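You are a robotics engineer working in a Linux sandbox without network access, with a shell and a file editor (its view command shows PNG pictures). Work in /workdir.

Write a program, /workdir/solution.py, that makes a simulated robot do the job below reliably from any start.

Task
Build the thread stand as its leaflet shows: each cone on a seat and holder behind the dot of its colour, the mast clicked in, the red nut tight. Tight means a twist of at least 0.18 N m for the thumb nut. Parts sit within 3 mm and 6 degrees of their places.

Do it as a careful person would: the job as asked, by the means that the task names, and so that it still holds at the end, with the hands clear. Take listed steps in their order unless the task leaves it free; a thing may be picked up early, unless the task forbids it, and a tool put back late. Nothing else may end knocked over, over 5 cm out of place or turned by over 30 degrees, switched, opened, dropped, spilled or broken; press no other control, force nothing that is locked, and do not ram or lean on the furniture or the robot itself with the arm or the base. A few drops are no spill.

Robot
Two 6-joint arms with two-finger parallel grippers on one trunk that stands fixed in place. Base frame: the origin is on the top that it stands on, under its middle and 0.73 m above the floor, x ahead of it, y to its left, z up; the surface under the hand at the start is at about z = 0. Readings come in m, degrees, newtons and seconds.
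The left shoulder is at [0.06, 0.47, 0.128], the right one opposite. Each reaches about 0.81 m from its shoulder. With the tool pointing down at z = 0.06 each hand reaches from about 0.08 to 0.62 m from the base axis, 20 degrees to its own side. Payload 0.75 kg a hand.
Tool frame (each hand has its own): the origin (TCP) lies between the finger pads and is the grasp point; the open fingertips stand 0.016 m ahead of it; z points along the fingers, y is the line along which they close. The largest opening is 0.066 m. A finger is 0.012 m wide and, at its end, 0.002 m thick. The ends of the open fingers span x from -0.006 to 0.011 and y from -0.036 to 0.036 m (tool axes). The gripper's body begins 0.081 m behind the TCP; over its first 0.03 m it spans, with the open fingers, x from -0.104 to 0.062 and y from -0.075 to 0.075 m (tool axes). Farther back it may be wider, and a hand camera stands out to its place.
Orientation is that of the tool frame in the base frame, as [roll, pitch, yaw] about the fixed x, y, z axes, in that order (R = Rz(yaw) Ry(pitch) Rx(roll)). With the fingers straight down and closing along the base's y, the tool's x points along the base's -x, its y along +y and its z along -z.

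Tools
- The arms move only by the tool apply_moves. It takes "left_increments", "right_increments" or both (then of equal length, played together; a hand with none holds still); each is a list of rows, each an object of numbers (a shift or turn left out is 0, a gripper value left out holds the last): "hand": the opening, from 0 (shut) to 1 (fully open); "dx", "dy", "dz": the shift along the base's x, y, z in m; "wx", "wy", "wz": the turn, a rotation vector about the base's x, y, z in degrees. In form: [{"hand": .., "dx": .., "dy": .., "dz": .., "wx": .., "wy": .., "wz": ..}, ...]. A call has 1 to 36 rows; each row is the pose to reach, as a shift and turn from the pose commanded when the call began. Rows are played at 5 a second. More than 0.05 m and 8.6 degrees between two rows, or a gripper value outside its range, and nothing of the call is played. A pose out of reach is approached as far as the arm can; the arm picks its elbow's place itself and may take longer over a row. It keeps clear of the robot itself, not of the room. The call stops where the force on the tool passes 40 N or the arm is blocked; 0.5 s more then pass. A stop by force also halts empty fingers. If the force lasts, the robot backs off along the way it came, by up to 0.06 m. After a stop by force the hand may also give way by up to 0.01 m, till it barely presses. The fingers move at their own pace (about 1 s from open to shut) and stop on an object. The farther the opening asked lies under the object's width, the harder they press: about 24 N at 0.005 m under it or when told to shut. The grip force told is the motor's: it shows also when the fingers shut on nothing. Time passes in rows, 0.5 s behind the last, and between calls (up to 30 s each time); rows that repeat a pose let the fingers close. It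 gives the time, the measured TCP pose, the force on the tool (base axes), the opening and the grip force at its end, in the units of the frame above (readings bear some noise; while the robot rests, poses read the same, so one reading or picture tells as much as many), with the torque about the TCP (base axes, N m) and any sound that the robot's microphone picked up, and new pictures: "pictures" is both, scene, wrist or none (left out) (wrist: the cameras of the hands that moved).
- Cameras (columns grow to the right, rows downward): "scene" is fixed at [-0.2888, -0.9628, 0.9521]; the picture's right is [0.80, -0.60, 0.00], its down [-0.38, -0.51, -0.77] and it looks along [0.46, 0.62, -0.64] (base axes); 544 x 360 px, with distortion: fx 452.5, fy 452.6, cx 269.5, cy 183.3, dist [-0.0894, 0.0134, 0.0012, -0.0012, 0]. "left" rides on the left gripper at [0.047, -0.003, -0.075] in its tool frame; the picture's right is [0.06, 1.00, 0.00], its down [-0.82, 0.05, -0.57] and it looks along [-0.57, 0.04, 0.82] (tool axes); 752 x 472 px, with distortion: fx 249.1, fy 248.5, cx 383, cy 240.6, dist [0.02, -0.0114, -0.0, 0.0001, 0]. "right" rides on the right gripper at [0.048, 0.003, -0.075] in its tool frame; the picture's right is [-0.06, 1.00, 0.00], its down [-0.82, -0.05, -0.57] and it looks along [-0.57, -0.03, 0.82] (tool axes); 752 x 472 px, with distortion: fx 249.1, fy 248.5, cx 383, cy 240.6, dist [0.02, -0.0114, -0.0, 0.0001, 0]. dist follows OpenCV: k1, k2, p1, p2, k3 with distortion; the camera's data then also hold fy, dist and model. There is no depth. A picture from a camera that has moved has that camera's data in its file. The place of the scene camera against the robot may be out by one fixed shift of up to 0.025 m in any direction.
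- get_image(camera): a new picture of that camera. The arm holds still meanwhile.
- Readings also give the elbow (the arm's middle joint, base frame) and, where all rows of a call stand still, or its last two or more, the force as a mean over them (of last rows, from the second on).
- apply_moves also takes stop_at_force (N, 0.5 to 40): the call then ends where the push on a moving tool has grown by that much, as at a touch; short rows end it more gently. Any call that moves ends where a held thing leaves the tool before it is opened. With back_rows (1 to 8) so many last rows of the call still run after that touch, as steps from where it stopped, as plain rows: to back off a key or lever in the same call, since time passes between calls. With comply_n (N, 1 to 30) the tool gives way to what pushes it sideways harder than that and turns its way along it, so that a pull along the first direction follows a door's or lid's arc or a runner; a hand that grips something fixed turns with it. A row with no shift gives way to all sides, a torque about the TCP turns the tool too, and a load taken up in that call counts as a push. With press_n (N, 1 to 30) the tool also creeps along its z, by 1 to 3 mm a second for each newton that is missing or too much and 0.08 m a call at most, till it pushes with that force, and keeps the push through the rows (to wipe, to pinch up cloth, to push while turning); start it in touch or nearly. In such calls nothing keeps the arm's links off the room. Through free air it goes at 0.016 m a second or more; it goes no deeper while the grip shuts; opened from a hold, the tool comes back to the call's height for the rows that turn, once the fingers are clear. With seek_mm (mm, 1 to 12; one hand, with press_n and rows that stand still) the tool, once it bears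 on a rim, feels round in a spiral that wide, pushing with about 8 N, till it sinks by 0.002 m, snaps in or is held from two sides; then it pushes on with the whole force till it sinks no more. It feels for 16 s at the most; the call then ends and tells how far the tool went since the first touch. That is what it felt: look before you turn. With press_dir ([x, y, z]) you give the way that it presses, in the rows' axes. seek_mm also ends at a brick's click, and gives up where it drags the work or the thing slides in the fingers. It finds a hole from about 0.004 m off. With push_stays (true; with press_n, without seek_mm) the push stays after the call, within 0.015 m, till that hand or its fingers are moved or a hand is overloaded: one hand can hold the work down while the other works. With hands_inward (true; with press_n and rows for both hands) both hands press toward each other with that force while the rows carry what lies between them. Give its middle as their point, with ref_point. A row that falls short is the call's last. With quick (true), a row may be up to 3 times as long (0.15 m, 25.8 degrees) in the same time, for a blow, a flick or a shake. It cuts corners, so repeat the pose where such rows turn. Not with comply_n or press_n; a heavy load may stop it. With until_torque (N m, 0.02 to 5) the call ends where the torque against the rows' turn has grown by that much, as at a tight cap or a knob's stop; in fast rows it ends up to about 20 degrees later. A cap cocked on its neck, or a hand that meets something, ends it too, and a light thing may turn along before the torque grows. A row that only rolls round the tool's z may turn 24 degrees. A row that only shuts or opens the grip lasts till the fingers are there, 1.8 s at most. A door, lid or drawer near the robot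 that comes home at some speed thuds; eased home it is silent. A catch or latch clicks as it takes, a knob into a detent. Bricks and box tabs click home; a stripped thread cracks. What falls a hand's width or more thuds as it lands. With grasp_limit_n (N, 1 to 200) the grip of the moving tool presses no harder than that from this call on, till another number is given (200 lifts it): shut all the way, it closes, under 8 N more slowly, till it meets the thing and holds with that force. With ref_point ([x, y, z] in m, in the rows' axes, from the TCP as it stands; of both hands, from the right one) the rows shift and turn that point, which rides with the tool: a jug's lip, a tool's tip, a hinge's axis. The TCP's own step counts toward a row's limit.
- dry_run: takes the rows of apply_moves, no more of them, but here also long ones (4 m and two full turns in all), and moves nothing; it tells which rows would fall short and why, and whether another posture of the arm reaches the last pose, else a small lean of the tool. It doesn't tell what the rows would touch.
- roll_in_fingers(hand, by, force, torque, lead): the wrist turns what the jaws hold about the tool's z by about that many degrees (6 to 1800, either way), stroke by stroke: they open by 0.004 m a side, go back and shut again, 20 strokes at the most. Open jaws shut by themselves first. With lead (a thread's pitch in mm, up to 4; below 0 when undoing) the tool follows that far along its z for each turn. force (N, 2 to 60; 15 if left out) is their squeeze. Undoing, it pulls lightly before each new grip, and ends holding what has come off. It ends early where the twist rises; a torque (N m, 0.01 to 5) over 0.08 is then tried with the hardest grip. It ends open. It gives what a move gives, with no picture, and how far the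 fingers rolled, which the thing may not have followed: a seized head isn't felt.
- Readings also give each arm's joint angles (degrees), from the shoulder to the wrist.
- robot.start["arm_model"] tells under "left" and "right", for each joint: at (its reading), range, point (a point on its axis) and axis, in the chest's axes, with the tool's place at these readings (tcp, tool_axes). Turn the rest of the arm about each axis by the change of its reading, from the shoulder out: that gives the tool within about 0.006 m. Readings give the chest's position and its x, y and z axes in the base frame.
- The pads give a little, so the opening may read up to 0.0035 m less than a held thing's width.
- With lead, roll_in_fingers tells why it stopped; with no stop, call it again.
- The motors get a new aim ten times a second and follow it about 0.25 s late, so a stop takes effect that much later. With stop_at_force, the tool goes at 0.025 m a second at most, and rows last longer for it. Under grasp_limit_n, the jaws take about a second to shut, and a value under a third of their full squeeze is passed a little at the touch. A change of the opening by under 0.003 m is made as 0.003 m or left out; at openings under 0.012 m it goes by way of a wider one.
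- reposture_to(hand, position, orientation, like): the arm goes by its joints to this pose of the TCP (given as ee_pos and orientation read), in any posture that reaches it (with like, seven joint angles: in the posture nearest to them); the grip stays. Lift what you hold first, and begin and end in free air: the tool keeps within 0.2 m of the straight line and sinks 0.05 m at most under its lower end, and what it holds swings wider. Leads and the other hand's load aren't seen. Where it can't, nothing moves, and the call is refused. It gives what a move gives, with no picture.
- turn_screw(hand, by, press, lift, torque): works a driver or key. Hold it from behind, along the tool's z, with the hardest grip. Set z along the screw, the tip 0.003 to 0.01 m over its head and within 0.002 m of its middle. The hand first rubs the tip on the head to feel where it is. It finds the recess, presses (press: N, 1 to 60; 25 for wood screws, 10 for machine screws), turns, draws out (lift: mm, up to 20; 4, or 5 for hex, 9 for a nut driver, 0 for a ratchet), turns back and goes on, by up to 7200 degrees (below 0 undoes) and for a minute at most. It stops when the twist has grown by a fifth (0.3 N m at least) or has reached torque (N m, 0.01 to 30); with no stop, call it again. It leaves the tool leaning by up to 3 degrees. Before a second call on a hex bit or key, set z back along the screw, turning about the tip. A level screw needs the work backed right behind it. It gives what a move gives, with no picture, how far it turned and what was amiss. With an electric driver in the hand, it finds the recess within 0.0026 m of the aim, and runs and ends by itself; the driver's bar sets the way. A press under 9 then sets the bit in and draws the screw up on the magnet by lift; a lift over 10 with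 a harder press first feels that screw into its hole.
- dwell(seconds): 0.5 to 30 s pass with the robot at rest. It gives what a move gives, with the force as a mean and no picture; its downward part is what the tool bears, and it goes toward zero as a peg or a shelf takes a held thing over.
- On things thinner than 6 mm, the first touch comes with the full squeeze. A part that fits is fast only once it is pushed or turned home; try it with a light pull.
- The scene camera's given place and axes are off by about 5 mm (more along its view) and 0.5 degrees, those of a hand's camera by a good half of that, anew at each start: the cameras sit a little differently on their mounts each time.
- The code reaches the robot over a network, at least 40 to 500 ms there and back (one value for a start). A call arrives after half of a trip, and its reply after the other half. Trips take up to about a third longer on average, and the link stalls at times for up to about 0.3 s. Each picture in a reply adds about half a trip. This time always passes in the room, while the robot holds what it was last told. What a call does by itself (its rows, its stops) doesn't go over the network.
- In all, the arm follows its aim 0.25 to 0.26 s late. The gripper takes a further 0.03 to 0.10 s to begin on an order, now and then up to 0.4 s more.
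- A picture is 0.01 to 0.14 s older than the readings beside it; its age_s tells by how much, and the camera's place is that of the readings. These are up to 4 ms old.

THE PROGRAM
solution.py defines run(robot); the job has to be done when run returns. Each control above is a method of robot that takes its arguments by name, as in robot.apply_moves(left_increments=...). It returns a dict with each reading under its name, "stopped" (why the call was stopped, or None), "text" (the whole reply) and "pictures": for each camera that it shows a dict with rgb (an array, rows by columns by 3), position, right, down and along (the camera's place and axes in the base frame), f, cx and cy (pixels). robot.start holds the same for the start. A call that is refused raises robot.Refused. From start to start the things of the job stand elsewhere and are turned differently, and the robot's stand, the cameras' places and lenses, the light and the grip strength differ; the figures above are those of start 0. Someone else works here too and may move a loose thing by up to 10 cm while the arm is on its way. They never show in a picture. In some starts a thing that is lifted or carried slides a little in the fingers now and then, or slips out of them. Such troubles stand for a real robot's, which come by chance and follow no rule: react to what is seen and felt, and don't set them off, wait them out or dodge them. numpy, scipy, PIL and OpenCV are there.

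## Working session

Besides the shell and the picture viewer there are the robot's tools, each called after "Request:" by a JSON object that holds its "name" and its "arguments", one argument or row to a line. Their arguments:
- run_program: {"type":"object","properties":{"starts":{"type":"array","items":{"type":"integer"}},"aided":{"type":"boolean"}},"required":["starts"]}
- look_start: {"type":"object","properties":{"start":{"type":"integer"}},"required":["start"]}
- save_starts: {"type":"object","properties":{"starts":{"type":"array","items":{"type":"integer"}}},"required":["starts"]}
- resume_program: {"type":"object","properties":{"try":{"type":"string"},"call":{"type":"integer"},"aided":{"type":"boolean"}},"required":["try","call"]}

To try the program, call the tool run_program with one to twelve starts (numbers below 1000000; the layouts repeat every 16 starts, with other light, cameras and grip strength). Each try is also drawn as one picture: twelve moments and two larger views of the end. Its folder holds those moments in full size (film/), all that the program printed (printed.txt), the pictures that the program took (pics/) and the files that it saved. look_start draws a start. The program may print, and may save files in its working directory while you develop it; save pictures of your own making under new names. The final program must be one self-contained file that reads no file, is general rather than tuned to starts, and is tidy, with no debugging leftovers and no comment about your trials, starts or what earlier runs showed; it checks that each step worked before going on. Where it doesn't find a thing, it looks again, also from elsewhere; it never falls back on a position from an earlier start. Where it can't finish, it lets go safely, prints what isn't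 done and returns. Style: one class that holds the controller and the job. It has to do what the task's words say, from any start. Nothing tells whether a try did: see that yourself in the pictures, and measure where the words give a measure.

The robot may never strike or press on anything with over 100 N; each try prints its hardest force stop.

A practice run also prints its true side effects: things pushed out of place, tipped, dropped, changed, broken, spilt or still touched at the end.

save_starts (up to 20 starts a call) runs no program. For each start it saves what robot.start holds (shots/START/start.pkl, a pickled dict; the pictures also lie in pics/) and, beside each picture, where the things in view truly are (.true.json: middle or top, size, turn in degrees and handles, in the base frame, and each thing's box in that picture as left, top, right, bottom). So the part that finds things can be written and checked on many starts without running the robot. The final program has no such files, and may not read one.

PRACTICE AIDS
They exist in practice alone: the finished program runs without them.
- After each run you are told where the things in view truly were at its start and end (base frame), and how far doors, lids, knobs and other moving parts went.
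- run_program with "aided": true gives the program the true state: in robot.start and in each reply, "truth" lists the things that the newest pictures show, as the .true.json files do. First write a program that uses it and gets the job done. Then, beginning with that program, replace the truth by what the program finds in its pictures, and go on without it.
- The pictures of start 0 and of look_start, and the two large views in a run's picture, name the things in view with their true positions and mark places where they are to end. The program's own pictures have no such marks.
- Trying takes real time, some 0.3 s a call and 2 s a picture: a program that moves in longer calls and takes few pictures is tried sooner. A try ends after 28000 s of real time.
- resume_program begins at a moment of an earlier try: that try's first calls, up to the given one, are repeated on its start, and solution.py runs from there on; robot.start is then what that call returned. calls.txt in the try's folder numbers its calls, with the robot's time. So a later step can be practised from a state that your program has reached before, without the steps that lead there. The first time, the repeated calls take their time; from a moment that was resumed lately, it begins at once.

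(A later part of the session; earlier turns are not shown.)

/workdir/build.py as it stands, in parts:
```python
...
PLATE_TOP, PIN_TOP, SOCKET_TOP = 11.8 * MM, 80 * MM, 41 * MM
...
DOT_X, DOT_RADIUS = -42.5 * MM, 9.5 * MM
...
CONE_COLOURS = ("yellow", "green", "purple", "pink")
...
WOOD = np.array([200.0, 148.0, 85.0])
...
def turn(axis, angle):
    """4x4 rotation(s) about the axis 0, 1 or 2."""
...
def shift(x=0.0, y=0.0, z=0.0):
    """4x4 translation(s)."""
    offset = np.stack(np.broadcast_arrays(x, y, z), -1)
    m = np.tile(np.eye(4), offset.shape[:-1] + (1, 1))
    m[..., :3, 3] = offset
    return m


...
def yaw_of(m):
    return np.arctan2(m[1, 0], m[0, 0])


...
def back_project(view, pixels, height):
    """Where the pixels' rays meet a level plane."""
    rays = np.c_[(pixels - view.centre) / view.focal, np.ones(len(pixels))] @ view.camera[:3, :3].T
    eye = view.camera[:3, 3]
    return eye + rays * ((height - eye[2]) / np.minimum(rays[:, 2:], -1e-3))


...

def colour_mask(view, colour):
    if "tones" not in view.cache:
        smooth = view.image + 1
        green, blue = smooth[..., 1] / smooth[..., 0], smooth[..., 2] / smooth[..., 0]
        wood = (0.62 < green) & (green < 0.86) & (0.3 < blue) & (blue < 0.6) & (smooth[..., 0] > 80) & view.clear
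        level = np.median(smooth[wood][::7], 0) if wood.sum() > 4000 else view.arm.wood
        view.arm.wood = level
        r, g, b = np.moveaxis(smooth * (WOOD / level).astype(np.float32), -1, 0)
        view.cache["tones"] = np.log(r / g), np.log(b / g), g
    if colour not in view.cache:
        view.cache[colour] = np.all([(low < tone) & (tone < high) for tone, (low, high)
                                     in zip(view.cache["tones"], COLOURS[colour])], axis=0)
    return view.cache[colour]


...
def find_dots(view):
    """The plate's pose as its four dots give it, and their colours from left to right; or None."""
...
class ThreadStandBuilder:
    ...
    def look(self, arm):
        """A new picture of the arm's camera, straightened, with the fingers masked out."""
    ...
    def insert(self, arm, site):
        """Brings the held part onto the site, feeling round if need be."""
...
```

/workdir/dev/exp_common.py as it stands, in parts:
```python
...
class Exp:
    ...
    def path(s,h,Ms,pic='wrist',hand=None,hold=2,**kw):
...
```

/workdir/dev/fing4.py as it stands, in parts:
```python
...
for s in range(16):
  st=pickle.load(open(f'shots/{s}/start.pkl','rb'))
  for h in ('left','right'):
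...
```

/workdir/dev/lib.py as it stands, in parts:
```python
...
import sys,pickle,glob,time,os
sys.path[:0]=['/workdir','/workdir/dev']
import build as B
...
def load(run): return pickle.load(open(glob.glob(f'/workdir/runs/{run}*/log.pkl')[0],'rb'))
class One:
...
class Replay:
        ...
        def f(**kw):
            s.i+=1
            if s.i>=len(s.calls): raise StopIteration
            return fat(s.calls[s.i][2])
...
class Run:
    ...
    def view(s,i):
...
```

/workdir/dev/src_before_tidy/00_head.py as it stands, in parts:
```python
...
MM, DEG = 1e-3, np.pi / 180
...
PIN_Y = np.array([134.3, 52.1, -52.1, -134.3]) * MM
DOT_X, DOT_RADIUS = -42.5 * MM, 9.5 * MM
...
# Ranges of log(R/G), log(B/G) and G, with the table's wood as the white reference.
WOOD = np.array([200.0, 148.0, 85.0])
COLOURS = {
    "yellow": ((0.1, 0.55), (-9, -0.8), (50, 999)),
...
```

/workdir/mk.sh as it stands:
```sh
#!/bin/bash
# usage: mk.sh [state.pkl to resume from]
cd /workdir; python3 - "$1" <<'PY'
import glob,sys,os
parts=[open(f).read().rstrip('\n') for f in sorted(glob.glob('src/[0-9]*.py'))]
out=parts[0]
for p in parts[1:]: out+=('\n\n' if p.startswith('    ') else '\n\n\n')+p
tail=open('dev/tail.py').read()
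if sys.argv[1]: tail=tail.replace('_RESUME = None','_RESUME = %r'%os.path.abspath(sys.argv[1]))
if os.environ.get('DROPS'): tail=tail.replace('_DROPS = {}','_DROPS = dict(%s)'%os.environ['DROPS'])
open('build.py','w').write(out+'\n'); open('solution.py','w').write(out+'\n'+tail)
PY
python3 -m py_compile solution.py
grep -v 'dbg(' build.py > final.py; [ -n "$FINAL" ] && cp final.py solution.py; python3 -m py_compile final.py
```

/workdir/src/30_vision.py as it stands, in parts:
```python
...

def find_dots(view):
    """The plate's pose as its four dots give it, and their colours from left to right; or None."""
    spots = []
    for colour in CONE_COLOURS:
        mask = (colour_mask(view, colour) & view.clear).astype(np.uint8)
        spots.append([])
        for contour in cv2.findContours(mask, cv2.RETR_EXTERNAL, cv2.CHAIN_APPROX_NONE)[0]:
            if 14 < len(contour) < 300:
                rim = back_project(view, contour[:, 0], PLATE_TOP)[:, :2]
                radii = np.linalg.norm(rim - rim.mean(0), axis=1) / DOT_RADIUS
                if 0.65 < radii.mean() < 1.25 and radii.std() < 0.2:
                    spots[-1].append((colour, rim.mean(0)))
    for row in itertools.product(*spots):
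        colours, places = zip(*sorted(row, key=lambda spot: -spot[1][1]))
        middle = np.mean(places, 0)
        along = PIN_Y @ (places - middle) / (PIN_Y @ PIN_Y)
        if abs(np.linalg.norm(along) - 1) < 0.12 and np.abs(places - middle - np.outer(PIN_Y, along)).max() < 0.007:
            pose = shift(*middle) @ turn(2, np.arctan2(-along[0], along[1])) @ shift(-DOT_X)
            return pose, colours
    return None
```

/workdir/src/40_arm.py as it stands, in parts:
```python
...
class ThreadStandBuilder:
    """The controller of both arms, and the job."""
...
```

View /workdir/runs/025_start99/film.png

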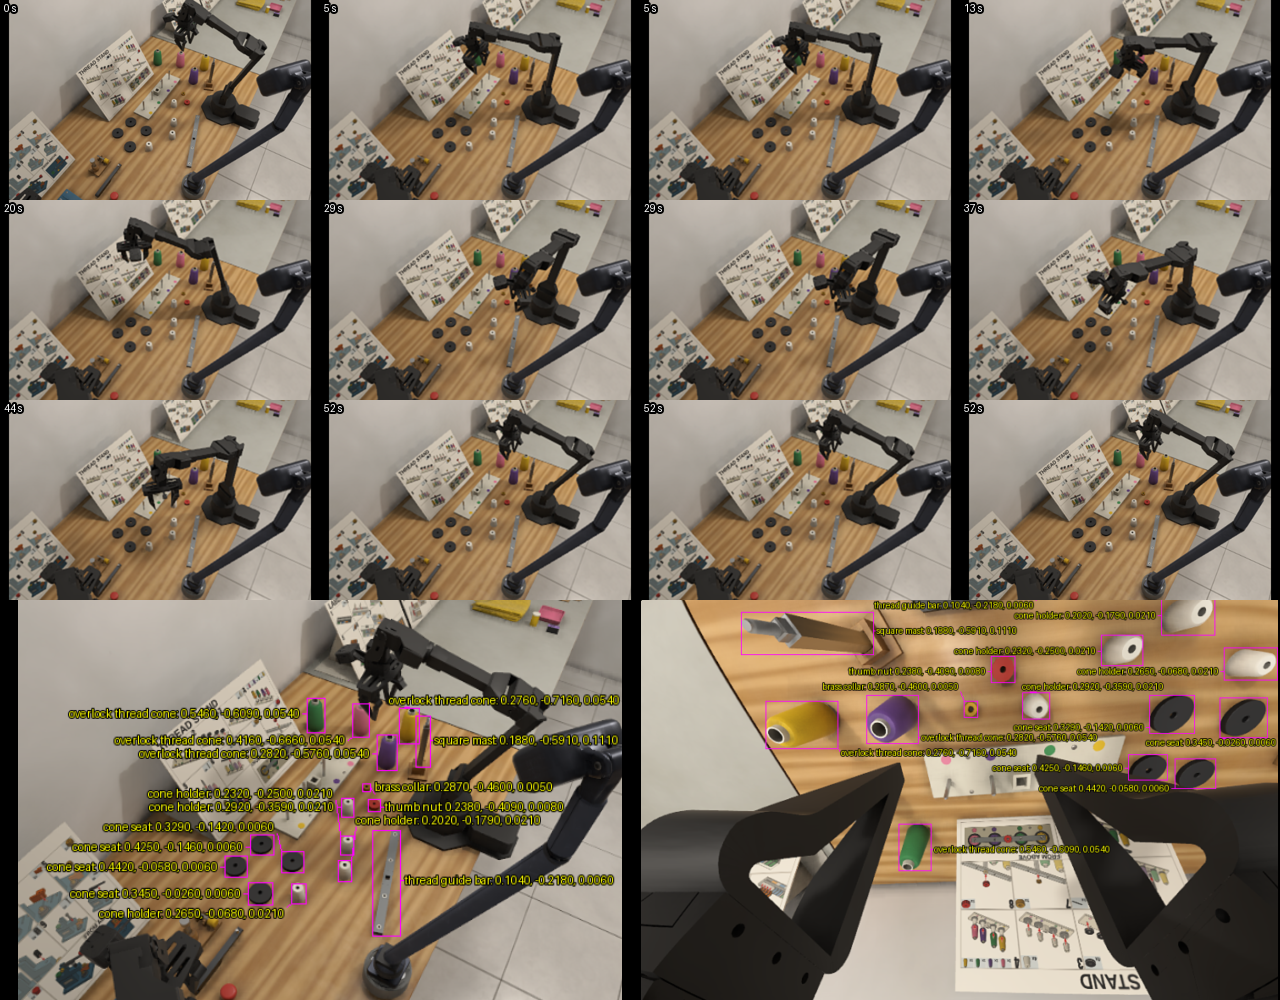

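View /workdir/runs/025_start101/film.png

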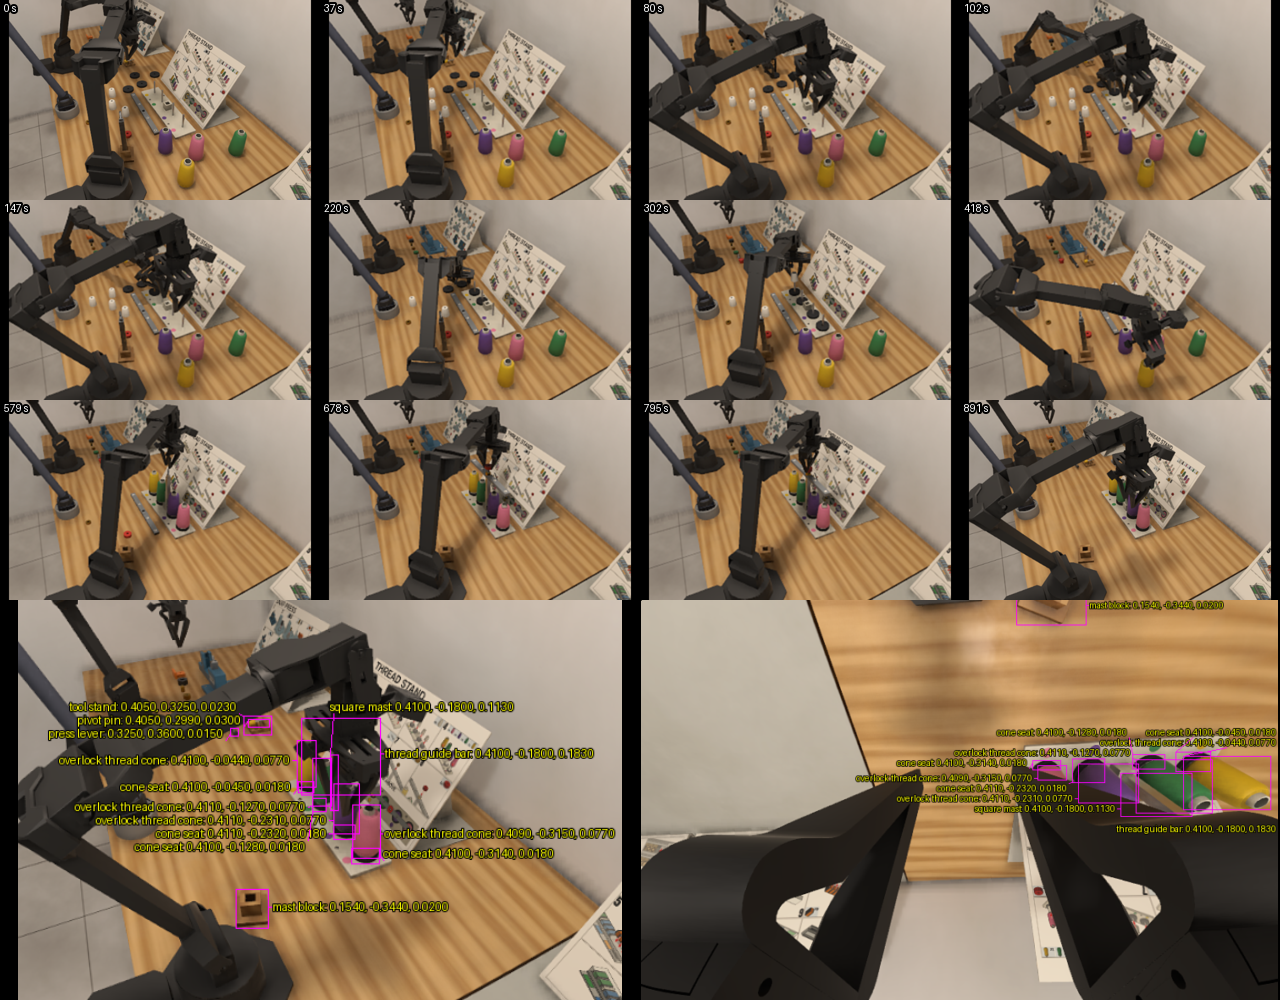

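```bash
cd /workdir && dev/x <<'EOF'
R=Run('025_start99')
ims=[]
for i in sorted(R.looks):
    v=R.view(i)
    print(i, R.b.arms['right'].wood, find_dots(v) is not None)
    out=[]
    for colour in CONE_COLOURS:
        mask=(colour_mask(v,colour)&v.clear).astype(np.uint8)
        for c in cv2.findContours(mask,cv2.RETR_EXTERNAL,cv2.CHAIN_APPROX_NONE)[0]:
            if 10<len(c)<300:
                rim=back_project(v,c[:,0],PLATE_TOP)[:,:2]
                r=np.linalg.norm(rim-rim.mean(0),axis=1)/DOT_RADIUS
                if abs(rim.mean(0)[0]-0.37)<0.05 and .3<r.mean()<2: out.append((colour,(rim.mean(0)*1000).round().tolist(),round(r.mean(),2),round(r.std(),2)))
    print('   ',out)
    ims.append(v.image.clip(0,255).astype(np.uint8)[...,::-1])
cv2.imwrite('/tmp/a.png',np.vstack([np.hstack(ims[0:2]),np.hstack(ims[2:4])]))
EOF
```

```text
3 [200. 148.  85.] False
    [('yellow', [365.0, -229.0], np.float64(0.85), np.float64(0.03)), ('yellow', [384.0, 177.0], np.float64(0.42), np.float64(0.19)), ('yellow', [371.0, 153.0], np.float64(1.21), np.float64(0.41)), ('green', [368.0, -311.0], np.float64(0.8), np.float64(0.04)), ('purple', [372.0, -413.0], np.float64(0.8), np.float64(0.04))]
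5 [254.36 193.03 115.53] False
    [('yellow', [370.0, 167.0], np.float64(0.37), np.float64(0.14)), ('yellow', [373.0, 128.0], np.float64(1.57), np.float64(0.42)), ('green', [360.0, -308.0], np.float64(0.77), np.float64(0.05)), ('purple', [363.0, -407.0], np.float64(0.74), np.float64(0.05))]
7 [254.24 189.17 112.99] False
    [('yellow', [375.0, 183.0], np.float64(0.72), np.float64(0.28)), ('yellow', [364.0, 156.0], np.float64(1.47), np.float64(0.6)), ('yellow', [357.0, -228.0], np.float64(0.79), np.float64(0.04)), ('green', [360.0, -309.0], np.float64(0.78), np.float64(0.04)), ('purple', [363.0, -410.0], np.float64(0.82), np.float64(0.04))]
9 [253.65 191.09 114.45] False
    [('yellow', [364.0, 129.0], np.float64(1.46), np.float64(0.29)), ('green', [412.0, 321.0], np.float64(1.65), np.float64(0.75)), ('green', [366.0, -310.0], np.float64(0.82), np.float64(0.04)), ('purple', [371.0, -409.0], np.float64(0.83), np.float64(0.03))]
11 [254.28 188.06 112.23] False
    [('yellow', [356.0, 152.0], np.float64(0.63), np.float64(0.27)), ('yellow', [359.0, 124.0], np.float64(1.02), np.float64(0.29)), ('yellow', [370.0, -240.0], np.float64(0.75), np.float64(0.05)), ('green', [375.0, -321.0], np.float64(0.8), np.float64(0.05)), ('purple', [382.0, -421.0], np.float64(0.78), np.float64(0.04)), ('pink', [330.0, -550.0], np.float64(0.8), np.float64(0.37))]
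13 [252.1  184.94 110.65] False
    [('yellow', [368.0, 192.0], np.float64(0.78), np.float64(0.32)), ('yellow', [360.0, 161.0], np.float64(1.55), np.float64(0.62)), ('green', [362.0, -317.0], np.float64(0.77), np.float64(0.04)), ('purple', [367.0, -420.0], np.float64(0.79), np.float64(0.04))]
15 [254.14 192.86 114.33] False
    [('yellow', [345.0, -224.0], np.float64(0.34), np.float64(0.19)), ('green', [346.0, -304.0], np.float64(0.74), np.float64(0.05)), ('purple', [348.0, -402.0], np.float64(0.79), np.float64(0.05))]
17 [254.6  195.65 115.31] False
    [('yellow', [377.0, 160.0], np.float64(0.62), np.float64(0.26)), ('yellow', [366.0, 139.0], np.float64(1.23), np.float64(0.42)), ('green', [367.0, -310.0], np.float64(0.8), np.float64(0.04)), ('purple', [370.0, -408.0], np.float64(0.78), np.float64(0.05))]
19 [253.19 185.16 111.24] False
    [('yellow', [374.0, 124.0], np.float64(1.5), np.float64(0.34)), ('green', [362.0, -302.0], np.float64(0.76), np.float64(0.05)), ('purple', [365.0, -398.0], np.float64(0.75), np.float64(0.05))]
21 [254.27 186.51 110.43] False
    [('yellow', [374.0, 147.0], np.float64(1.99), np.float64(0.61)), ('green', [359.0, -312.0], np.float64(0.8), np.float64(0.05)), ('purple', [363.0, -413.0], np.float64(0.82), np.float64(0.04))]
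23 [253.96 190.48 112.25] False
    [('yellow', [377.0, 136.0], np.float64(1.49), np.float64(0.34)), ('yellow', [377.0, 176.0], np.float64(0.33), np.float64(0.17)), ('green', [359.0, -297.0], np.float64(0.68), np.float64(0.05)), ('purple', [360.0, -393.0], np.float64(0.64), np.float64(0.08))]
25 [254.41 190.44 113.01] False
    [('yellow', [384.0, -1544.0], np.float64(1.38), np.float64(0.47)), ('yellow', [349.0, 105.0], np.float64(1.37), np.float64(0.48)), ('yellow', [343.0, 144.0], np.float64(0.5), np.float64(0.27)), ('green', [341.0, -307.0], np.float64(0.62), np.float64(0.07)), ('purple', [347.0, -405.0], np.float64(0.62), np.float64(0.08))]
```

View /tmp/a.png

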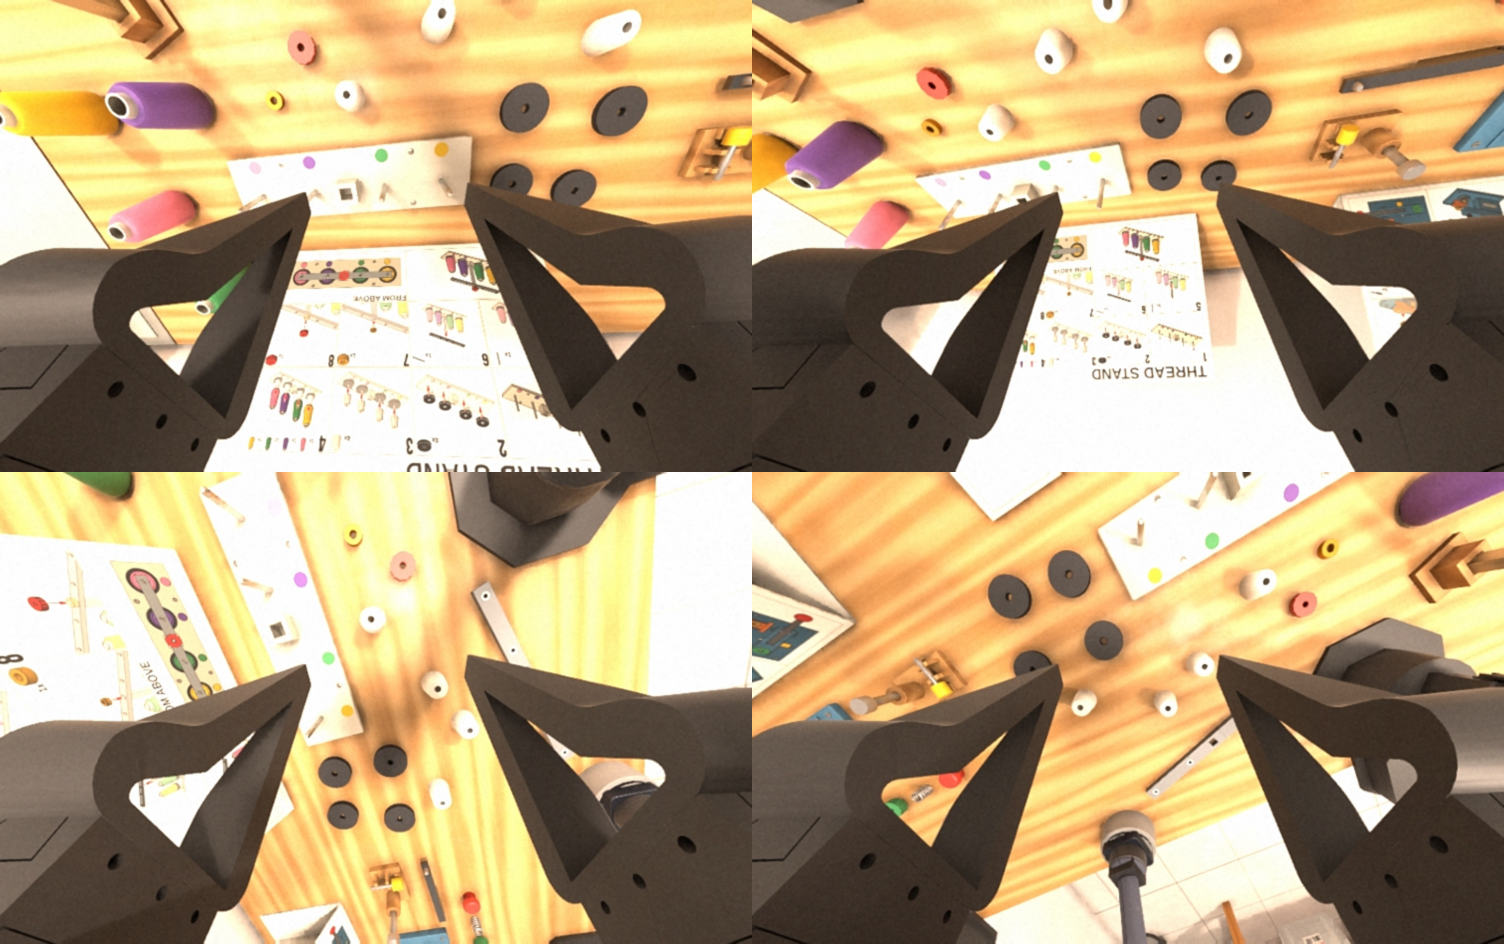

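```bash
cd /workdir && ls shots | tr '\n' ' '; ls shots/$(ls shots | head -1) shots/$(ls shots | head -1)/pics; cat runs/025_start99/pics/003_right.json; df -h . | tail -1
```

```text
0 1 10 11 12 13 14 15 2 3 4 5 6 7 8 9 shots/0:
pics
start.pkl

shots/0/pics:
000_left.json
000_left.png
000_left.true.json
000_right.json
000_right.png
000_right.true.json
000_scene.json
000_scene.png
000_scene.true.json
{"position": [0.312, -0.301, 0.3684], "right": [0.061, 0.9982, -0.0042], "down": [0.8813, -0.0518, 0.4697], "along": [0.4686, -0.0323, -0.8828], "f": 249.1, "cx": 383.0, "cy": 240.6, "fy": 248.5, "dist": [0.02, -0.0114, -0.0, 0.0001, 0], "model": "radial", "age_s": 0.05}/dev/vda        252G   12G   70G  15% /
```

Request:
{"name": "save_starts", "arguments": {
  "starts": [2000,2001,2002,2003,2004,2005,2006,2007,2008,2009,2010,2011,2012,2013,2014,2015,2016,2017,2018,2019]
}}

```text
shots/2000: start.pkl, pics/000_scene.true.json, pics/000_right.true.json, pics/000_left.true.json
shots/2001: start.pkl, pics/000_scene.true.json, pics/000_right.true.json, pics/000_left.true.json
shots/2002: start.pkl, pics/000_scene.true.json, pics/000_right.true.json, pics/000_left.true.json
shots/2003: start.pkl, pics/000_scene.true.json, pics/000_right.true.json, pics/000_left.true.json
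shots/2004: start.pkl, pics/000_scene.true.json, pics/000_right.true.json, pics/000_left.true.json
shots/2005: start.pkl, pics/000_scene.true.json, pics/000_right.true.json, pics/000_left.true.json
shots/2006: start.pkl, pics/000_scene.true.json, pics/000_right.true.json, pics/000_left.true.json
shots/2007: start.pkl, pics/000_scene.true.json, pics/000_right.true.json, pics/000_left.true.json
shots/2008: start.pkl, pics/000_scene.true.json, pics/000_right.true.json, pics/000_left.true.json
shots/2009: start.pkl, pics/000_scene.true.json, pics/000_right.true.json, pics/000_left.true.json
shots/2010: start.pkl, pics/000_scene.true.json, pics/000_right.true.json, pics/000_left.true.json
shots/2011: start.pkl, pics/000_scene.true.json, pics/000_right.true.json, pics/000_left.true.json
shots/2012: start.pkl, pics/000_scene.true.json, pics/000_right.true.json, pics/000_left.true.json
shots/2013: start.pkl, pics/000_scene.true.json, pics/000_right.true.json, pics/000_left.true.json
shots/2014: start.pkl, pics/000_scene.true.json, pics/000_right.true.json, pics/000_left.true.json
shots/2015: start.pkl, pics/000_scene.true.json, pics/000_right.true.json, pics/000_left.true.json
shots/2016: start.pkl, pics/000_scene.true.json, pics/000_right.true.json, pics/000_left.true.json
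shots/2017: start.pkl, pics/000_scene.true.json, pics/000_right.true.json, pics/000_left.true.json
shots/2018: start.pkl, pics/000_scene.true.json, pics/000_right.true.json, pics/000_left.true.json
shots/2019: start.pkl, pics/000_scene.true.json, pics/000_right.true.json, pics/000_left.true.json
```

Request:
{"name": "save_starts", "arguments": {
  "starts": [2020,2021,2022,2023,2024,2025,2026,2027,2028,2029,2030,2031,2032,2033,2034,2035,2036,2037,2038,2039]
}}

```text
shots/2020: start.pkl, pics/000_scene.true.json, pics/000_right.true.json, pics/000_left.true.json
shots/2021: start.pkl, pics/000_scene.true.json, pics/000_right.true.json, pics/000_left.true.json
shots/2022: start.pkl, pics/000_scene.true.json, pics/000_right.true.json, pics/000_left.true.json
shots/2023: start.pkl, pics/000_scene.true.json, pics/000_right.true.json, pics/000_left.true.json
shots/2024: start.pkl, pics/000_scene.true.json, pics/000_right.true.json, pics/000_left.true.json
shots/2025: start.pkl, pics/000_scene.true.json, pics/000_right.true.json, pics/000_left.true.json
shots/2026: start.pkl, pics/000_scene.true.json, pics/000_right.true.json, pics/000_left.true.json
shots/2027: start.pkl, pics/000_scene.true.json, pics/000_right.true.json, pics/000_left.true.json
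shots/2028: start.pkl, pics/000_scene.true.json, pics/000_right.true.json, pics/000_left.true.json
shots/2029: start.pkl, pics/000_scene.true.json, pics/000_right.true.json, pics/000_left.true.json
shots/2030: start.pkl, pics/000_scene.true.json, pics/000_right.true.json, pics/000_left.true.json
shots/2031: start.pkl, pics/000_scene.true.json, pics/000_right.true.json, pics/000_left.true.json
shots/2032: start.pkl, pics/000_scene.true.json, pics/000_right.true.json, pics/000_left.true.json
shots/2033: start.pkl, pics/000_scene.true.json, pics/000_right.true.json, pics/000_left.true.json
shots/2034: start.pkl, pics/000_scene.true.json, pics/000_right.true.json, pics/000_left.true.json
shots/2035: start.pkl, pics/000_scene.true.json, pics/000_right.true.json, pics/000_left.true.json
shots/2036: start.pkl, pics/000_scene.true.json, pics/000_right.true.json, pics/000_left.true.json
shots/2037: start.pkl, pics/000_scene.true.json, pics/000_right.true.json, pics/000_left.true.json
shots/2038: start.pkl, pics/000_scene.true.json, pics/000_right.true.json, pics/000_left.true.json
shots/2039: start.pkl, pics/000_scene.true.json, pics/000_right.true.json, pics/000_left.true.json
```

Request:
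{"name": "save_starts", "arguments": {
  "starts": [2040,2041,2042,2043,2044,2045,2046,2047,2048,2049,2050,2051,2052,2053,2054,2055,2056,2057,2058,2059]
}}

```text
shots/2040: start.pkl, pics/000_scene.true.json, pics/000_right.true.json, pics/000_left.true.json
shots/2041: start.pkl, pics/000_scene.true.json, pics/000_right.true.json, pics/000_left.true.json
shots/2042: start.pkl, pics/000_scene.true.json, pics/000_right.true.json, pics/000_left.true.json
shots/2043: start.pkl, pics/000_scene.true.json, pics/000_right.true.json, pics/000_left.true.json
shots/2044: start.pkl, pics/000_scene.true.json, pics/000_right.true.json, pics/000_left.true.json
shots/2045: start.pkl, pics/000_scene.true.json, pics/000_right.true.json, pics/000_left.true.json
shots/2046: start.pkl, pics/000_scene.true.json, pics/000_right.true.json, pics/000_left.true.json
shots/2047: start.pkl, pics/000_scene.true.json, pics/000_right.true.json, pics/000_left.true.json
shots/2048: start.pkl, pics/000_scene.true.json, pics/000_right.true.json, pics/000_left.true.json
shots/2049: start.pkl, pics/000_scene.true.json, pics/000_right.true.json, pics/000_left.true.json
shots/2050: start.pkl, pics/000_scene.true.json, pics/000_right.true.json, pics/000_left.true.json
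shots/2051: start.pkl, pics/000_scene.true.json, pics/000_right.true.json, pics/000_left.true.json
shots/2052: start.pkl, pics/000_scene.true.json, pics/000_right.true.json, pics/000_left.true.json
shots/2053: start.pkl, pics/000_scene.true.json, pics/000_right.true.json, pics/000_left.true.json
shots/2054: start.pkl, pics/000_scene.true.json, pics/000_right.true.json, pics/000_left.true.json
shots/2055: start.pkl, pics/000_scene.true.json, pics/000_right.true.json, pics/000_left.true.json
shots/2056: start.pkl, pics/000_scene.true.json, pics/000_right.true.json, pics/000_left.true.json
shots/2057: start.pkl, pics/000_scene.true.json, pics/000_right.true.json, pics/000_left.true.json
shots/2058: start.pkl, pics/000_scene.true.json, pics/000_right.true.json, pics/000_left.true.json
shots/2059: start.pkl, pics/000_scene.true.json, pics/000_right.true.json, pics/000_left.true.json
```

Request:
{"name": "save_starts", "arguments": {
  "starts": [2060,2061,2062,2063,2064,2065,2066,2067,2068,2069,2070,2071,2072,2073,2074,2075,2076,2077,2078,2079]
}}

```text
shots/2060: start.pkl, pics/000_scene.true.json, pics/000_right.true.json, pics/000_left.true.json
shots/2061: start.pkl, pics/000_scene.true.json, pics/000_right.true.json, pics/000_left.true.json
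shots/2062: start.pkl, pics/000_scene.true.json, pics/000_right.true.json, pics/000_left.true.json
shots/2063: start.pkl, pics/000_scene.true.json, pics/000_right.true.json, pics/000_left.true.json
shots/2064: start.pkl, pics/000_scene.true.json, pics/000_right.true.json, pics/000_left.true.json
shots/2065: start.pkl, pics/000_scene.true.json, pics/000_right.true.json, pics/000_left.true.json
shots/2066: start.pkl, pics/000_scene.true.json, pics/000_right.true.json, pics/000_left.true.json
shots/2067: start.pkl, pics/000_scene.true.json, pics/000_right.true.json, pics/000_left.true.json
shots/2068: start.pkl, pics/000_scene.true.json, pics/000_right.true.json, pics/000_left.true.json
shots/2069: start.pkl, pics/000_scene.true.json, pics/000_right.true.json, pics/000_left.true.json
shots/2070: start.pkl, pics/000_scene.true.json, pics/000_right.true.json, pics/000_left.true.json
shots/2071: start.pkl, pics/000_scene.true.json, pics/000_right.true.json, pics/000_left.true.json
shots/2072: start.pkl, pics/000_scene.true.json, pics/000_right.true.json, pics/000_left.true.json
shots/2073: start.pkl, pics/000_scene.true.json, pics/000_right.true.json, pics/000_left.true.json
shots/2074: start.pkl, pics/000_scene.true.json, pics/000_right.true.json, pics/000_left.true.json
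shots/2075: start.pkl, pics/000_scene.true.json, pics/000_right.true.json, pics/000_left.true.json
shots/2076: start.pkl, pics/000_scene.true.json, pics/000_right.true.json, pics/000_left.true.json
shots/2077: start.pkl, pics/000_scene.true.json, pics/000_right.true.json, pics/000_left.true.json
shots/2078: start.pkl, pics/000_scene.true.json, pics/000_right.true.json, pics/000_left.true.json
shots/2079: start.pkl, pics/000_scene.true.json, pics/000_right.true.json, pics/000_left.true.json
```

Request:
{"name": "save_starts", "arguments": {
  "starts": [2080,2081,2082,2083,2084,2085,2086,2087,2088,2089,2090,2091,2092,2093,2094,2095,2096,2097,2098,99]
}}

```text
shots/2080: start.pkl, pics/000_scene.true.json, pics/000_right.true.json, pics/000_left.true.json
shots/2081: start.pkl, pics/000_scene.true.json, pics/000_right.true.json, pics/000_left.true.json
shots/2082: start.pkl, pics/000_scene.true.json, pics/000_right.true.json, pics/000_left.true.json
shots/2083: start.pkl, pics/000_scene.true.json, pics/000_right.true.json, pics/000_left.true.json
shots/2084: start.pkl, pics/000_scene.true.json, pics/000_right.true.json, pics/000_left.true.json
shots/2085: start.pkl, pics/000_scene.true.json, pics/000_right.true.json, pics/000_left.true.json
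shots/2086: start.pkl, pics/000_scene.true.json, pics/000_right.true.json, pics/000_left.true.json
shots/2087: start.pkl, pics/000_scene.true.json, pics/000_right.true.json, pics/000_left.true.json
shots/2088: start.pkl, pics/000_scene.true.json, pics/000_right.true.json, pics/000_left.true.json
shots/2089: start.pkl, pics/000_scene.true.json, pics/000_right.true.json, pics/000_left.true.json
shots/2090: start.pkl, pics/000_scene.true.json, pics/000_right.true.json, pics/000_left.true.json
shots/2091: start.pkl, pics/000_scene.true.json, pics/000_right.true.json, pics/000_left.true.json
shots/2092: start.pkl, pics/000_scene.true.json, pics/000_right.true.json, pics/000_left.true.json
shots/2093: start.pkl, pics/000_scene.true.json, pics/000_right.true.json, pics/000_left.true.json
shots/2094: start.pkl, pics/000_scene.true.json, pics/000_right.true.json, pics/000_left.true.json
shots/2095: start.pkl, pics/000_scene.true.json, pics/000_right.true.json, pics/000_left.true.json
shots/2096: start.pkl, pics/000_scene.true.json, pics/000_right.true.json, pics/000_left.true.json
shots/2097: start.pkl, pics/000_scene.true.json, pics/000_right.true.json, pics/000_left.true.json
shots/2098: start.pkl, pics/000_scene.true.json, pics/000_right.true.json, pics/000_left.true.json
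shots/99: start.pkl, pics/000_scene.true.json, pics/000_right.true.json, pics/000_left.true.json
```

```bash
cd /workdir && cat > dev/expo.py <<'EOF'
import glob,cv2,numpy as np,os,sys
rows=[]
for d in sorted(glob.glob('/workdir/shots/*'),key=lambda d:int(os.path.basename(d))):
    r=[int(os.path.basename(d))]
    for side in ('left','right'):
        im=cv2.GaussianBlur(cv2.imread(f'{d}/pics/000_{side}.png')[...,::-1].astype(np.float32),(0,0),1)+1
        top=im[:190].reshape(-1,3); g,b=top[:,1]/top[:,0],top[:,2]/top[:,0]
        w=(0.55<g)&(g<0.97)&(0.2<b)&(b<0.68)&(top[:,0]>40)
        r+=list(np.median(top[w],0).round()) + [round((top[w][:,0]>250).mean(),2)]
    rows.append(r)
rows=np.array(rows)
np.set_printoptions(suppress=True,linewidth=200,precision=2)
o=np.argsort(rows[:,6]); print('right'); print(rows[o[:8]]); print(rows[o[-14:]])
o=np.argsort(rows[:,2]); print('left'); print(rows[o[:6]]); print(rows[o[-8:]])
for k in (1,5):
    print(np.percentile(rows[:,k+1],[0,5,25,50,75,95,100]), np.percentile(rows[:,k+1]/rows[:,k],[0,5,50,95,100]), np.percentile(rows[:,k+2]/rows[:,k+1],[0,5,50,95,100]))
EOF
python3 dev/expo.py
```

```text
right
[[2065.  159.  112.   67.    0.  127.   93.   57.    0.]
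 [2061.  152.  120.   77.    0.  132.  102.   65.    0.]
 [2030.  139.  102.   63.    0.  149.  106.   65.    0.]
 [2096.  124.  116.   78.    0.  129.  106.   70.    0.]
 [   2.  147.  112.   69.    0.  144.  109.   69.    0.]
 [2012.  159.  116.   72.    0.  149.  112.   70.    0.]
 [2033.  158.  112.   70.    0.  157.  113.   72.    0.]
 [  12.  154.  119.   76.    0.  150.  115.   75.    0.]]
[[2020.    175.    133.     88.      0.    208.    161.    108.      0.02]
 [2063.    212.    158.     98.      0.04  214.    163.    104.      0.07]
 [2000.    202.    150.     90.      0.    224.    164.     99.      0.15]
 [2053.    193.    142.     88.      0.    204.    164.    108.      0.  ]
 [2093.    173.    136.     87.      0.    213.    165.    106.      0.06]
 [   5.    226.    174.    113.      0.16  217.    165.    106.      0.11]
 [2013.    161.    128.     82.      0.    217.    167.    109.      0.18]
 [2056.    205.    147.     90.      0.04  221.    168.    106.      0.11]
 [2008.    201.    162.    108.      0.02  216.    168.    111.      0.06]
 [2007.    212.    164.     98.      0.05  209.    170.    109.      0.  ]
 [2035.    213.    154.     96.      0.12  221.    170.    110.      0.17]
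 [2074.    183.    146.     99.      0.    216.    171.    115.      0.11]
 [2047.    194.    151.     95.      0.    240.    185.    121.      0.39]
 [  99.    147.    115.     75.      0.    255.    212.    128.      0.82]]
left
[[2039.  134.   96.   59.    0.  175.  139.   91.    0.]
 [   3.  123.   97.   65.    0.  172.  139.   91.    0.]
 [2051.  131.  100.   61.    0.  137.  117.   75.    0.]
 [2030.  139.  102.   63.    0.  149.  106.   65.    0.]
 [2083.  135.  106.   74.    0.  182.  144.   97.    0.]
 [2019.  145.  106.   63.    0.  168.  124.   75.    0.]]
[[2035.    213.    154.     96.      0.12  221.    170.    110.      0.17]
 [  10.    199.    155.     94.      0.01  204.    154.     93.      0.03]
 [2001.    206.    157.    104.      0.09  187.    140.     91.      0.  ]
 [2063.    212.    158.     98.      0.04  214.    163.    104.      0.07]
 [2008.    201.    162.    108.      0.02  216.    168.    111.      0.06]
 [2070.    211.    163.    102.      0.1   209.    158.     99.      0.  ]
 [2007.    212.    164.     98.      0.05  209.    170.    109.      0.  ]
 [   5.    226.    174.    113.      0.16  217.    165.    106.      0.11]]
[ 96.   106.75 120.   130.5  143.   155.5  174.  ] [0.7  0.72 0.77 0.8  0.94] [0.59 0.6  0.64 0.68 0.7 ]
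[ 93.   112.75 127.   138.5  152.   168.   212.  ] [0.7  0.73 0.77 0.81 0.85] [0.59 0.6  0.64 0.68 0.69]
```

```bash
cd /workdir && python3 - <<'EOF'
import cv2,numpy as np
L=[(2096,'left'),(2096,'right'),(2051,'right'),(2065,'right'),(2047,'right'),(99,'right')]
ims=[cv2.resize(cv2.imread(f'shots/{s}/pics/000_{h}.png'),(564,354),interpolation=cv2.INTER_AREA) for s,h in L]
cv2.imwrite('/tmp/a.png',np.vstack([np.hstack(ims[:3]),np.hstack(ims[3:])]))
EOF
```

```text
(no output)
```

View /tmp/a.png

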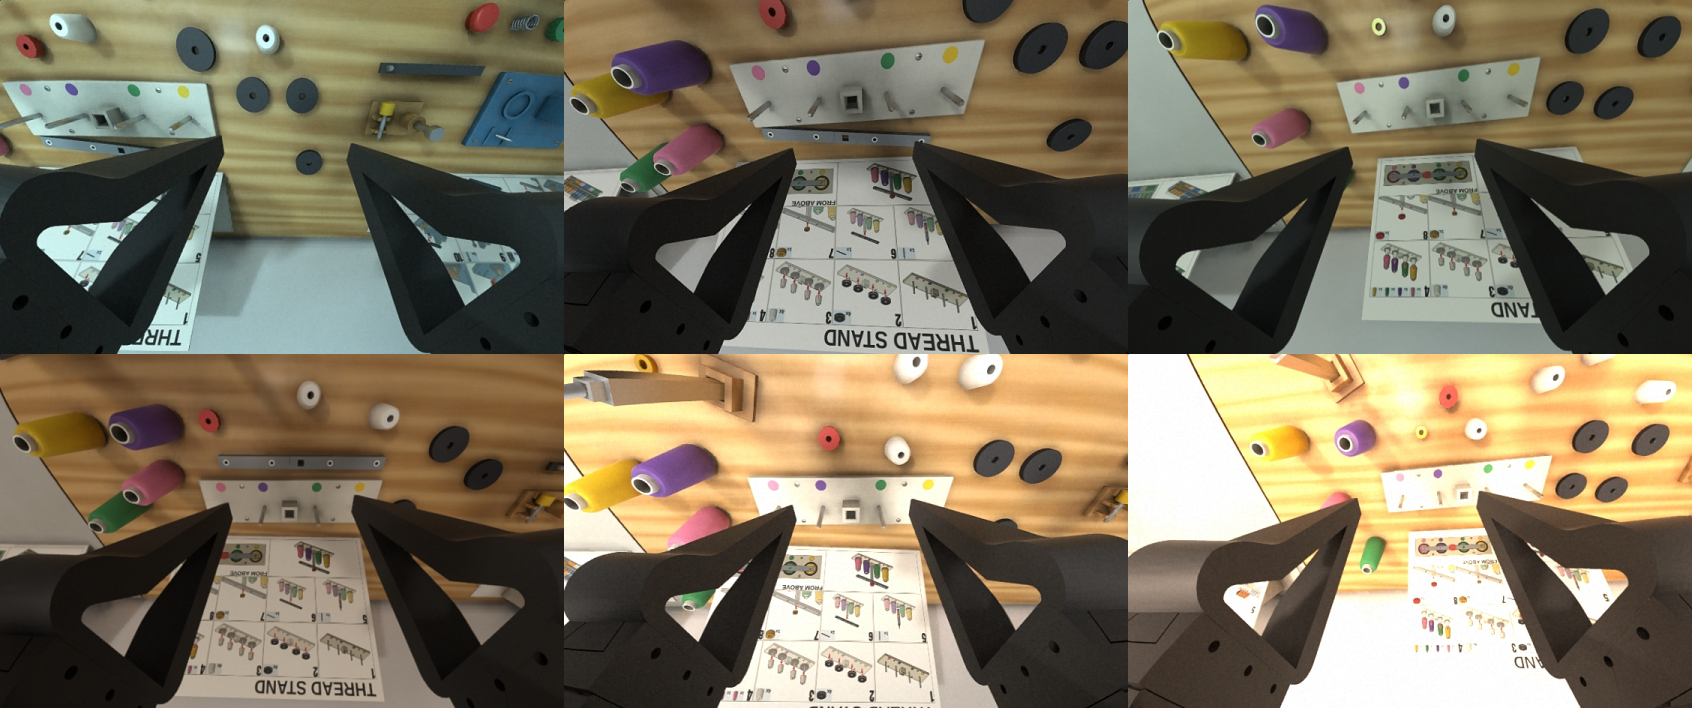

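```bash
cd /workdir && cp build.py dev/build_025.py && cat > /tmp/e.py <<'EOF'
def sub(path, old, new):
    s = open(path).read()
    assert s.count(old) == 1, (path, old, s.count(old))
    open(path, 'w').write(s.replace(old, new))
V='src/30_vision.py'
sub(V, '''def colour_mask(view, colour):
    if "tones" not in view.cache:
        smooth = view.image + 1
        green, blue = smooth[..., 1] / smooth[..., 0], smooth[..., 2] / smooth[..., 0]
        wood = (0.62 < green) & (green < 0.86) & (0.3 < blue) & (blue < 0.6) & (smooth[..., 0] > 80) & view.clear
        level = np.median(smooth[wood][::7], 0) if wood.sum() > 4000 else view.arm.wood
        view.arm.wood = level
        r, g, b = np.moveaxis(smooth * (WOOD / level).astype(np.float32), -1, 0)
        view.cache["tones"] = np.log(r / g), np.log(b / g), g
''', '''def wood_level(view):
    """The table's colour in this picture, in whatever light; else as the camera last saw it."""
    pixels = view.image[view.clear][::7] + 1
    r, g, b = pixels.T
    for low, high in ((0.55, 1.1), (-0.11, 0.11)):
        pass
    return view.arm.wood


def colour_mask(view, colour):
    if "tones" not in view.cache:
        r, g, b = np.moveaxis((view.image + 1) * (WOOD / wood_level(view)).astype(np.float32), -1, 0)
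        redness = np.log(r / g)
        view.cache["tones"] = np.where(view.image[..., 0] > CLIPPED, redness.clip(0.17), redness), np.log(b / g), g
''')
EOF
cat > dev/woodtest.py <<'EOF'
import glob,cv2,numpy as np,os,sys,json
def old(im,clear):
    s=im+1; green,blue=s[...,1]/s[...,0],s[...,2]/s[...,0]
    w=(0.62<green)&(green<0.86)&(0.3<blue)&(blue<0.6)&(s[...,0]>80)&clear
    return np.median(s[w][::7],0) if w.sum()>4000 else np.array([200,148,85.])
def new(im,clear):
    p=im[clear][::7]+1; r,g,b=p.T
    p=p[(0.6*r<g)&(g<1.05*r)&(0.45*g<b)&(b<0.76*g)&(60<r)&(r<250)]
    return np.median(p,0) if len(p)>600 else np.array([200,148,85.])
np.set_printoptions(suppress=True,linewidth=200,precision=3)
out=[]
for d in sorted(glob.glob('/workdir/shots/*'),key=lambda d:int(os.path.basename(d))):
    for side in ('left','right'):
        im=cv2.GaussianBlur(cv2.imread(f'{d}/pics/000_{side}.png')[...,::-1].astype(np.float32),(0,0),.6)
        clear=np.zeros(im.shape[:2],bool); clear[:190]=1; clear[:,310:460]=1
        a,b=old(im,clear),new(im,clear)
        out.append(np.r_[int(os.path.basename(d)),side=='right',a,b,np.log(b[0]/b[1]/a[0]*a[1]),np.log(b[2]/b[1]/a[2]*a[1]),np.log(b[1]/a[1])])
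out=np.array(out)
print(np.percentile(out[:,-3:],[0,2,10,50,90,98,100],axis=0))
print(out[np.argsort(-np.abs(out[:,-3:-1]).max(1))[:12]])
EOF
python3 dev/woodtest.py
```

```text
[[-0.258 -0.029 -0.208]
 [-0.008 -0.007 -0.031]
 [-0.003 -0.002 -0.009]
 [-0.     0.001 -0.001]
 [ 0.001  0.005  0.009]
 [ 0.005  0.014  0.021]
 [ 0.093  0.181  0.091]]
[[2096.       0.     200.     148.      85.     140.415  134.47    92.562   -0.258    0.181   -0.096]
 [  99.       1.     254.518  197.12   117.076  226.85   160.05    97.935    0.093    0.03    -0.208]
 [2051.       1.     129.081  107.257   66.994  136.862  117.431   75.702   -0.032    0.032    0.091]
 [2047.       1.     234.504  179.615  116.079  222.174  168.277  105.664    0.011   -0.029   -0.065]
 [2021.       1.     184.362  149.107  100.201  186.723  151.962  103.679   -0.006    0.015    0.019]
 [2064.       1.     187.185  151.498  101.355  190.617  154.382  104.774   -0.001    0.014    0.019]
 [2028.       1.     139.608  113.036   76.968  143.935  118.167   81.598   -0.014    0.014    0.044]
 [2040.       1.     164.62   130.227   88.615  166.719  133.004   91.753   -0.008    0.014    0.021]
 [2049.       1.     184.05   146.531   98.653  184.983  148.787  101.493   -0.01     0.013    0.015]
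 [2085.       0.     181.745  145.843   97.322  184.44   148.732  100.41    -0.005    0.012    0.02 ]
 [2007.       1.     205.81   166.784  105.604  208.204  169.274  108.395   -0.003    0.011    0.015]
 [2035.       0.     212.37   154.157   95.872  206.702  149.166   91.789    0.006   -0.011   -0.033]]
```

```bash
cd /workdir && cat > /tmp/e.py <<'EOF'
def sub(path, old, new):
    s = open(path).read()
    assert s.count(old) == 1, (path, old, s.count(old))
    open(path, 'w').write(s.replace(old, new))
V='src/30_vision.py'; HD='src/00_head.py'
sub(V, '''def colour_mask(view, colour):
    if "tones" not in view.cache:
        smooth = view.image + 1
        green, blue = smooth[..., 1] / smooth[..., 0], smooth[..., 2] / smooth[..., 0]
        wood = (0.62 < green) & (green < 0.86) & (0.3 < blue) & (blue < 0.6) & (smooth[..., 0] > 80) & view.clear
        level = np.median(smooth[wood][::7], 0) if wood.sum() > 4000 else view.arm.wood
        view.arm.wood = level
        r, g, b = np.moveaxis(smooth * (WOOD / level).astype(np.float32), -1, 0)
        view.cache["tones"] = np.log(r / g), np.log(b / g), g
''', '''def wood_level(view):
    """The table's colour in this picture, or else as the camera last showed it."""
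    pixels = view.image[view.clear][::7] + 1
    r, g, b = pixels.T
    wood = (0.6 * r < g) & (g < 1.05 * r) & (0.45 * g < b) & (b < 0.76 * g) & (70 < r) & (r < OVEREXPOSED)
    if wood.sum() > 600:
        view.arm.wood = np.median(pixels[wood], 0)
    return view.arm.wood


def colour_mask(view, colour):
    """Which pixels have the colour; red that is overexposed counts as somewhat above green."""
    if "tones" not in view.cache:
        r, g, b = np.moveaxis((view.image + 1) * (WOOD / wood_level(view)).astype(np.float32), -1, 0)
        redness = np.log(r / g)
        view.cache["tones"] = np.where(view.image[..., 0] > OVEREXPOSED, redness.clip(0.17), redness), np.log(b / g), g
''')
sub(HD, '''WOOD = np.array([200.0, 148.0, 85.0])
''', '''WOOD, OVEREXPOSED = np.array([200.0, 148.0, 85.0]), 250
''')
s=open(V).read()
i=s.index('def find_dots')
s=s[:i]+'''def round_spots(view, colour):
    """The middles of the spots of this colour that would have a dot's size on the plate."""
    mask, spots = (colour_mask(view, colour) & view.clear).astype(np.uint8), []
    for contour in cv2.findContours(mask, cv2.RETR_EXTERNAL, cv2.CHAIN_APPROX_NONE)[0]:
        if 14 < len(contour) < 300:
            rim = back_project(view, contour[:, 0], PLATE_TOP)[:, :2]
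            radii = np.linalg.norm(rim - rim.mean(0), axis=1) / DOT_RADIUS
            if 0.65 < radii.mean() < 1.25 and radii.std() < 0.2:
                spots.append(rim.mean(0))
    return spots


def find_dots(view):
    """The plate's pose as its dots give it, and their colours from left to right; or None.

    One of the four dots may be hidden or washed out.
    """
    spots, best, found = {colour: round_spots(view, colour) for colour in CONE_COLOURS}, 0, None
    for colours, unseen in itertools.product(itertools.permutations(CONE_COLOURS), (None, *CONE_COLOURS)):
        y = PIN_Y[[colour != unseen for colour in colours]]
        for places in map(np.array, itertools.product(*(spots[colour] for colour in colours if colour != unseen))):
            along, middle = np.polyfit(y, places, 1)
            score = len(y) - np.abs(places - middle - np.outer(y, along)).max() / 0.007
            if score > max(best, len(y) - 1) and abs(np.linalg.norm(along) - 1) < 0.12 and along[1] > 0.7:
                best, found = score, (shift(*middle) @ turn(2, np.arctan2(-along[0], along[1])) @ shift(-DOT_X), colours)
    return found
'''
open(V,'w').write(s)
EOF
python3 /tmp/e.py && ./mk.sh && cat > dev/dottest.py <<'EOF'
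import sys,json
sys.path.insert(0,'/workdir/dev')
from lib import *
import build_025 as O
res=[]
for d in sorted(glob.glob('/workdir/shots/*'),key=lambda d:int(os.path.basename(d))):
    st=pickle.load(open(d+'/start.pkl','rb')); n=int(os.path.basename(d))
    for side in ('left','right'):
        r=[n,side]
        for M in (O,B):
            b=M.ThreadStandBuilder(One(st)); v=b.look(b.arms[side]); t=time.time(); f=M.find_dots(v); t=time.time()-t
            r+=[f and (np.r_[f[0][:2,3]*1000,yaw_of(f[0])/DEG].round().tolist(),f[1]==CONE_COLOURS)]
        r+=[len(b.arms[side].finger_views),round(t,2)]
        res.append(r)
print('old',sum(r[2] is not None for r in res),'new',sum(r[3] is not None for r in res),'mount',sum(r[4] for r in res),len(res),'t',max(r[5] for r in res))
for r in res:
    if (r[2] and not r[3]) or (r[3] and not r[3][1]) or not r[4] or (r[2] and r[3] and np.abs(np.subtract(r[2][0],r[3][0])).max()>1): print(r)
by={}
for r in res:
    if r[3]: by.setdefault(r[0]%16,[]).append(r[3][0])
for k in sorted(by): print(k,len(by[k]),np.median(by[k],0),np.abs(by[k]-np.median(by[k],0)).max(0))
EOF
python3 dev/dottest.py
```

```text
old 159 new 215 mount 232 232 t 0.02
0 16 [ 357.5 -128.5    1.5] [21.5  7.5  0.5]
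1 16 [400.  -74.5  -3. ] [ 5.  16.5  0. ]
2 15 [ 403. -146.    1.] [22. 18.  1.]
3 8 [ 411.5 -360.     2. ] [2.5 6.  1. ]
4 14 [406.5 -69.   -1.5] [4.5 5.  2.5]
5 14 [ 410.5 -189.    -2.5] [19.5 28.   2.5]
6 13 [397. -66.  -3.] [23. 40.  4.]
7 14 [ 389.  -177.5   -3. ] [17.  10.5  2. ]
8 14 [ 402.5 -212.5    0.5] [2.5 5.5 2.5]
9 13 [ 415. -128.    1.] [ 7. 10.  1.]
10 13 [424. -92.   3.] [14.  4.  6.]
11 13 [353. -79.   0.] [31. 19.  2.]
12 14 [ 416.5 -120.     0. ] [ 7.5 14.   2. ]
13 12 [ 348.5 -128.5    3. ] [16.5 40.5  5. ]
14 12 [ 341. -111.    1.] [ 4. 41.  3.]
15 14 [ 408.5 -178.5   -2. ] [11.5 25.5  1. ]
```

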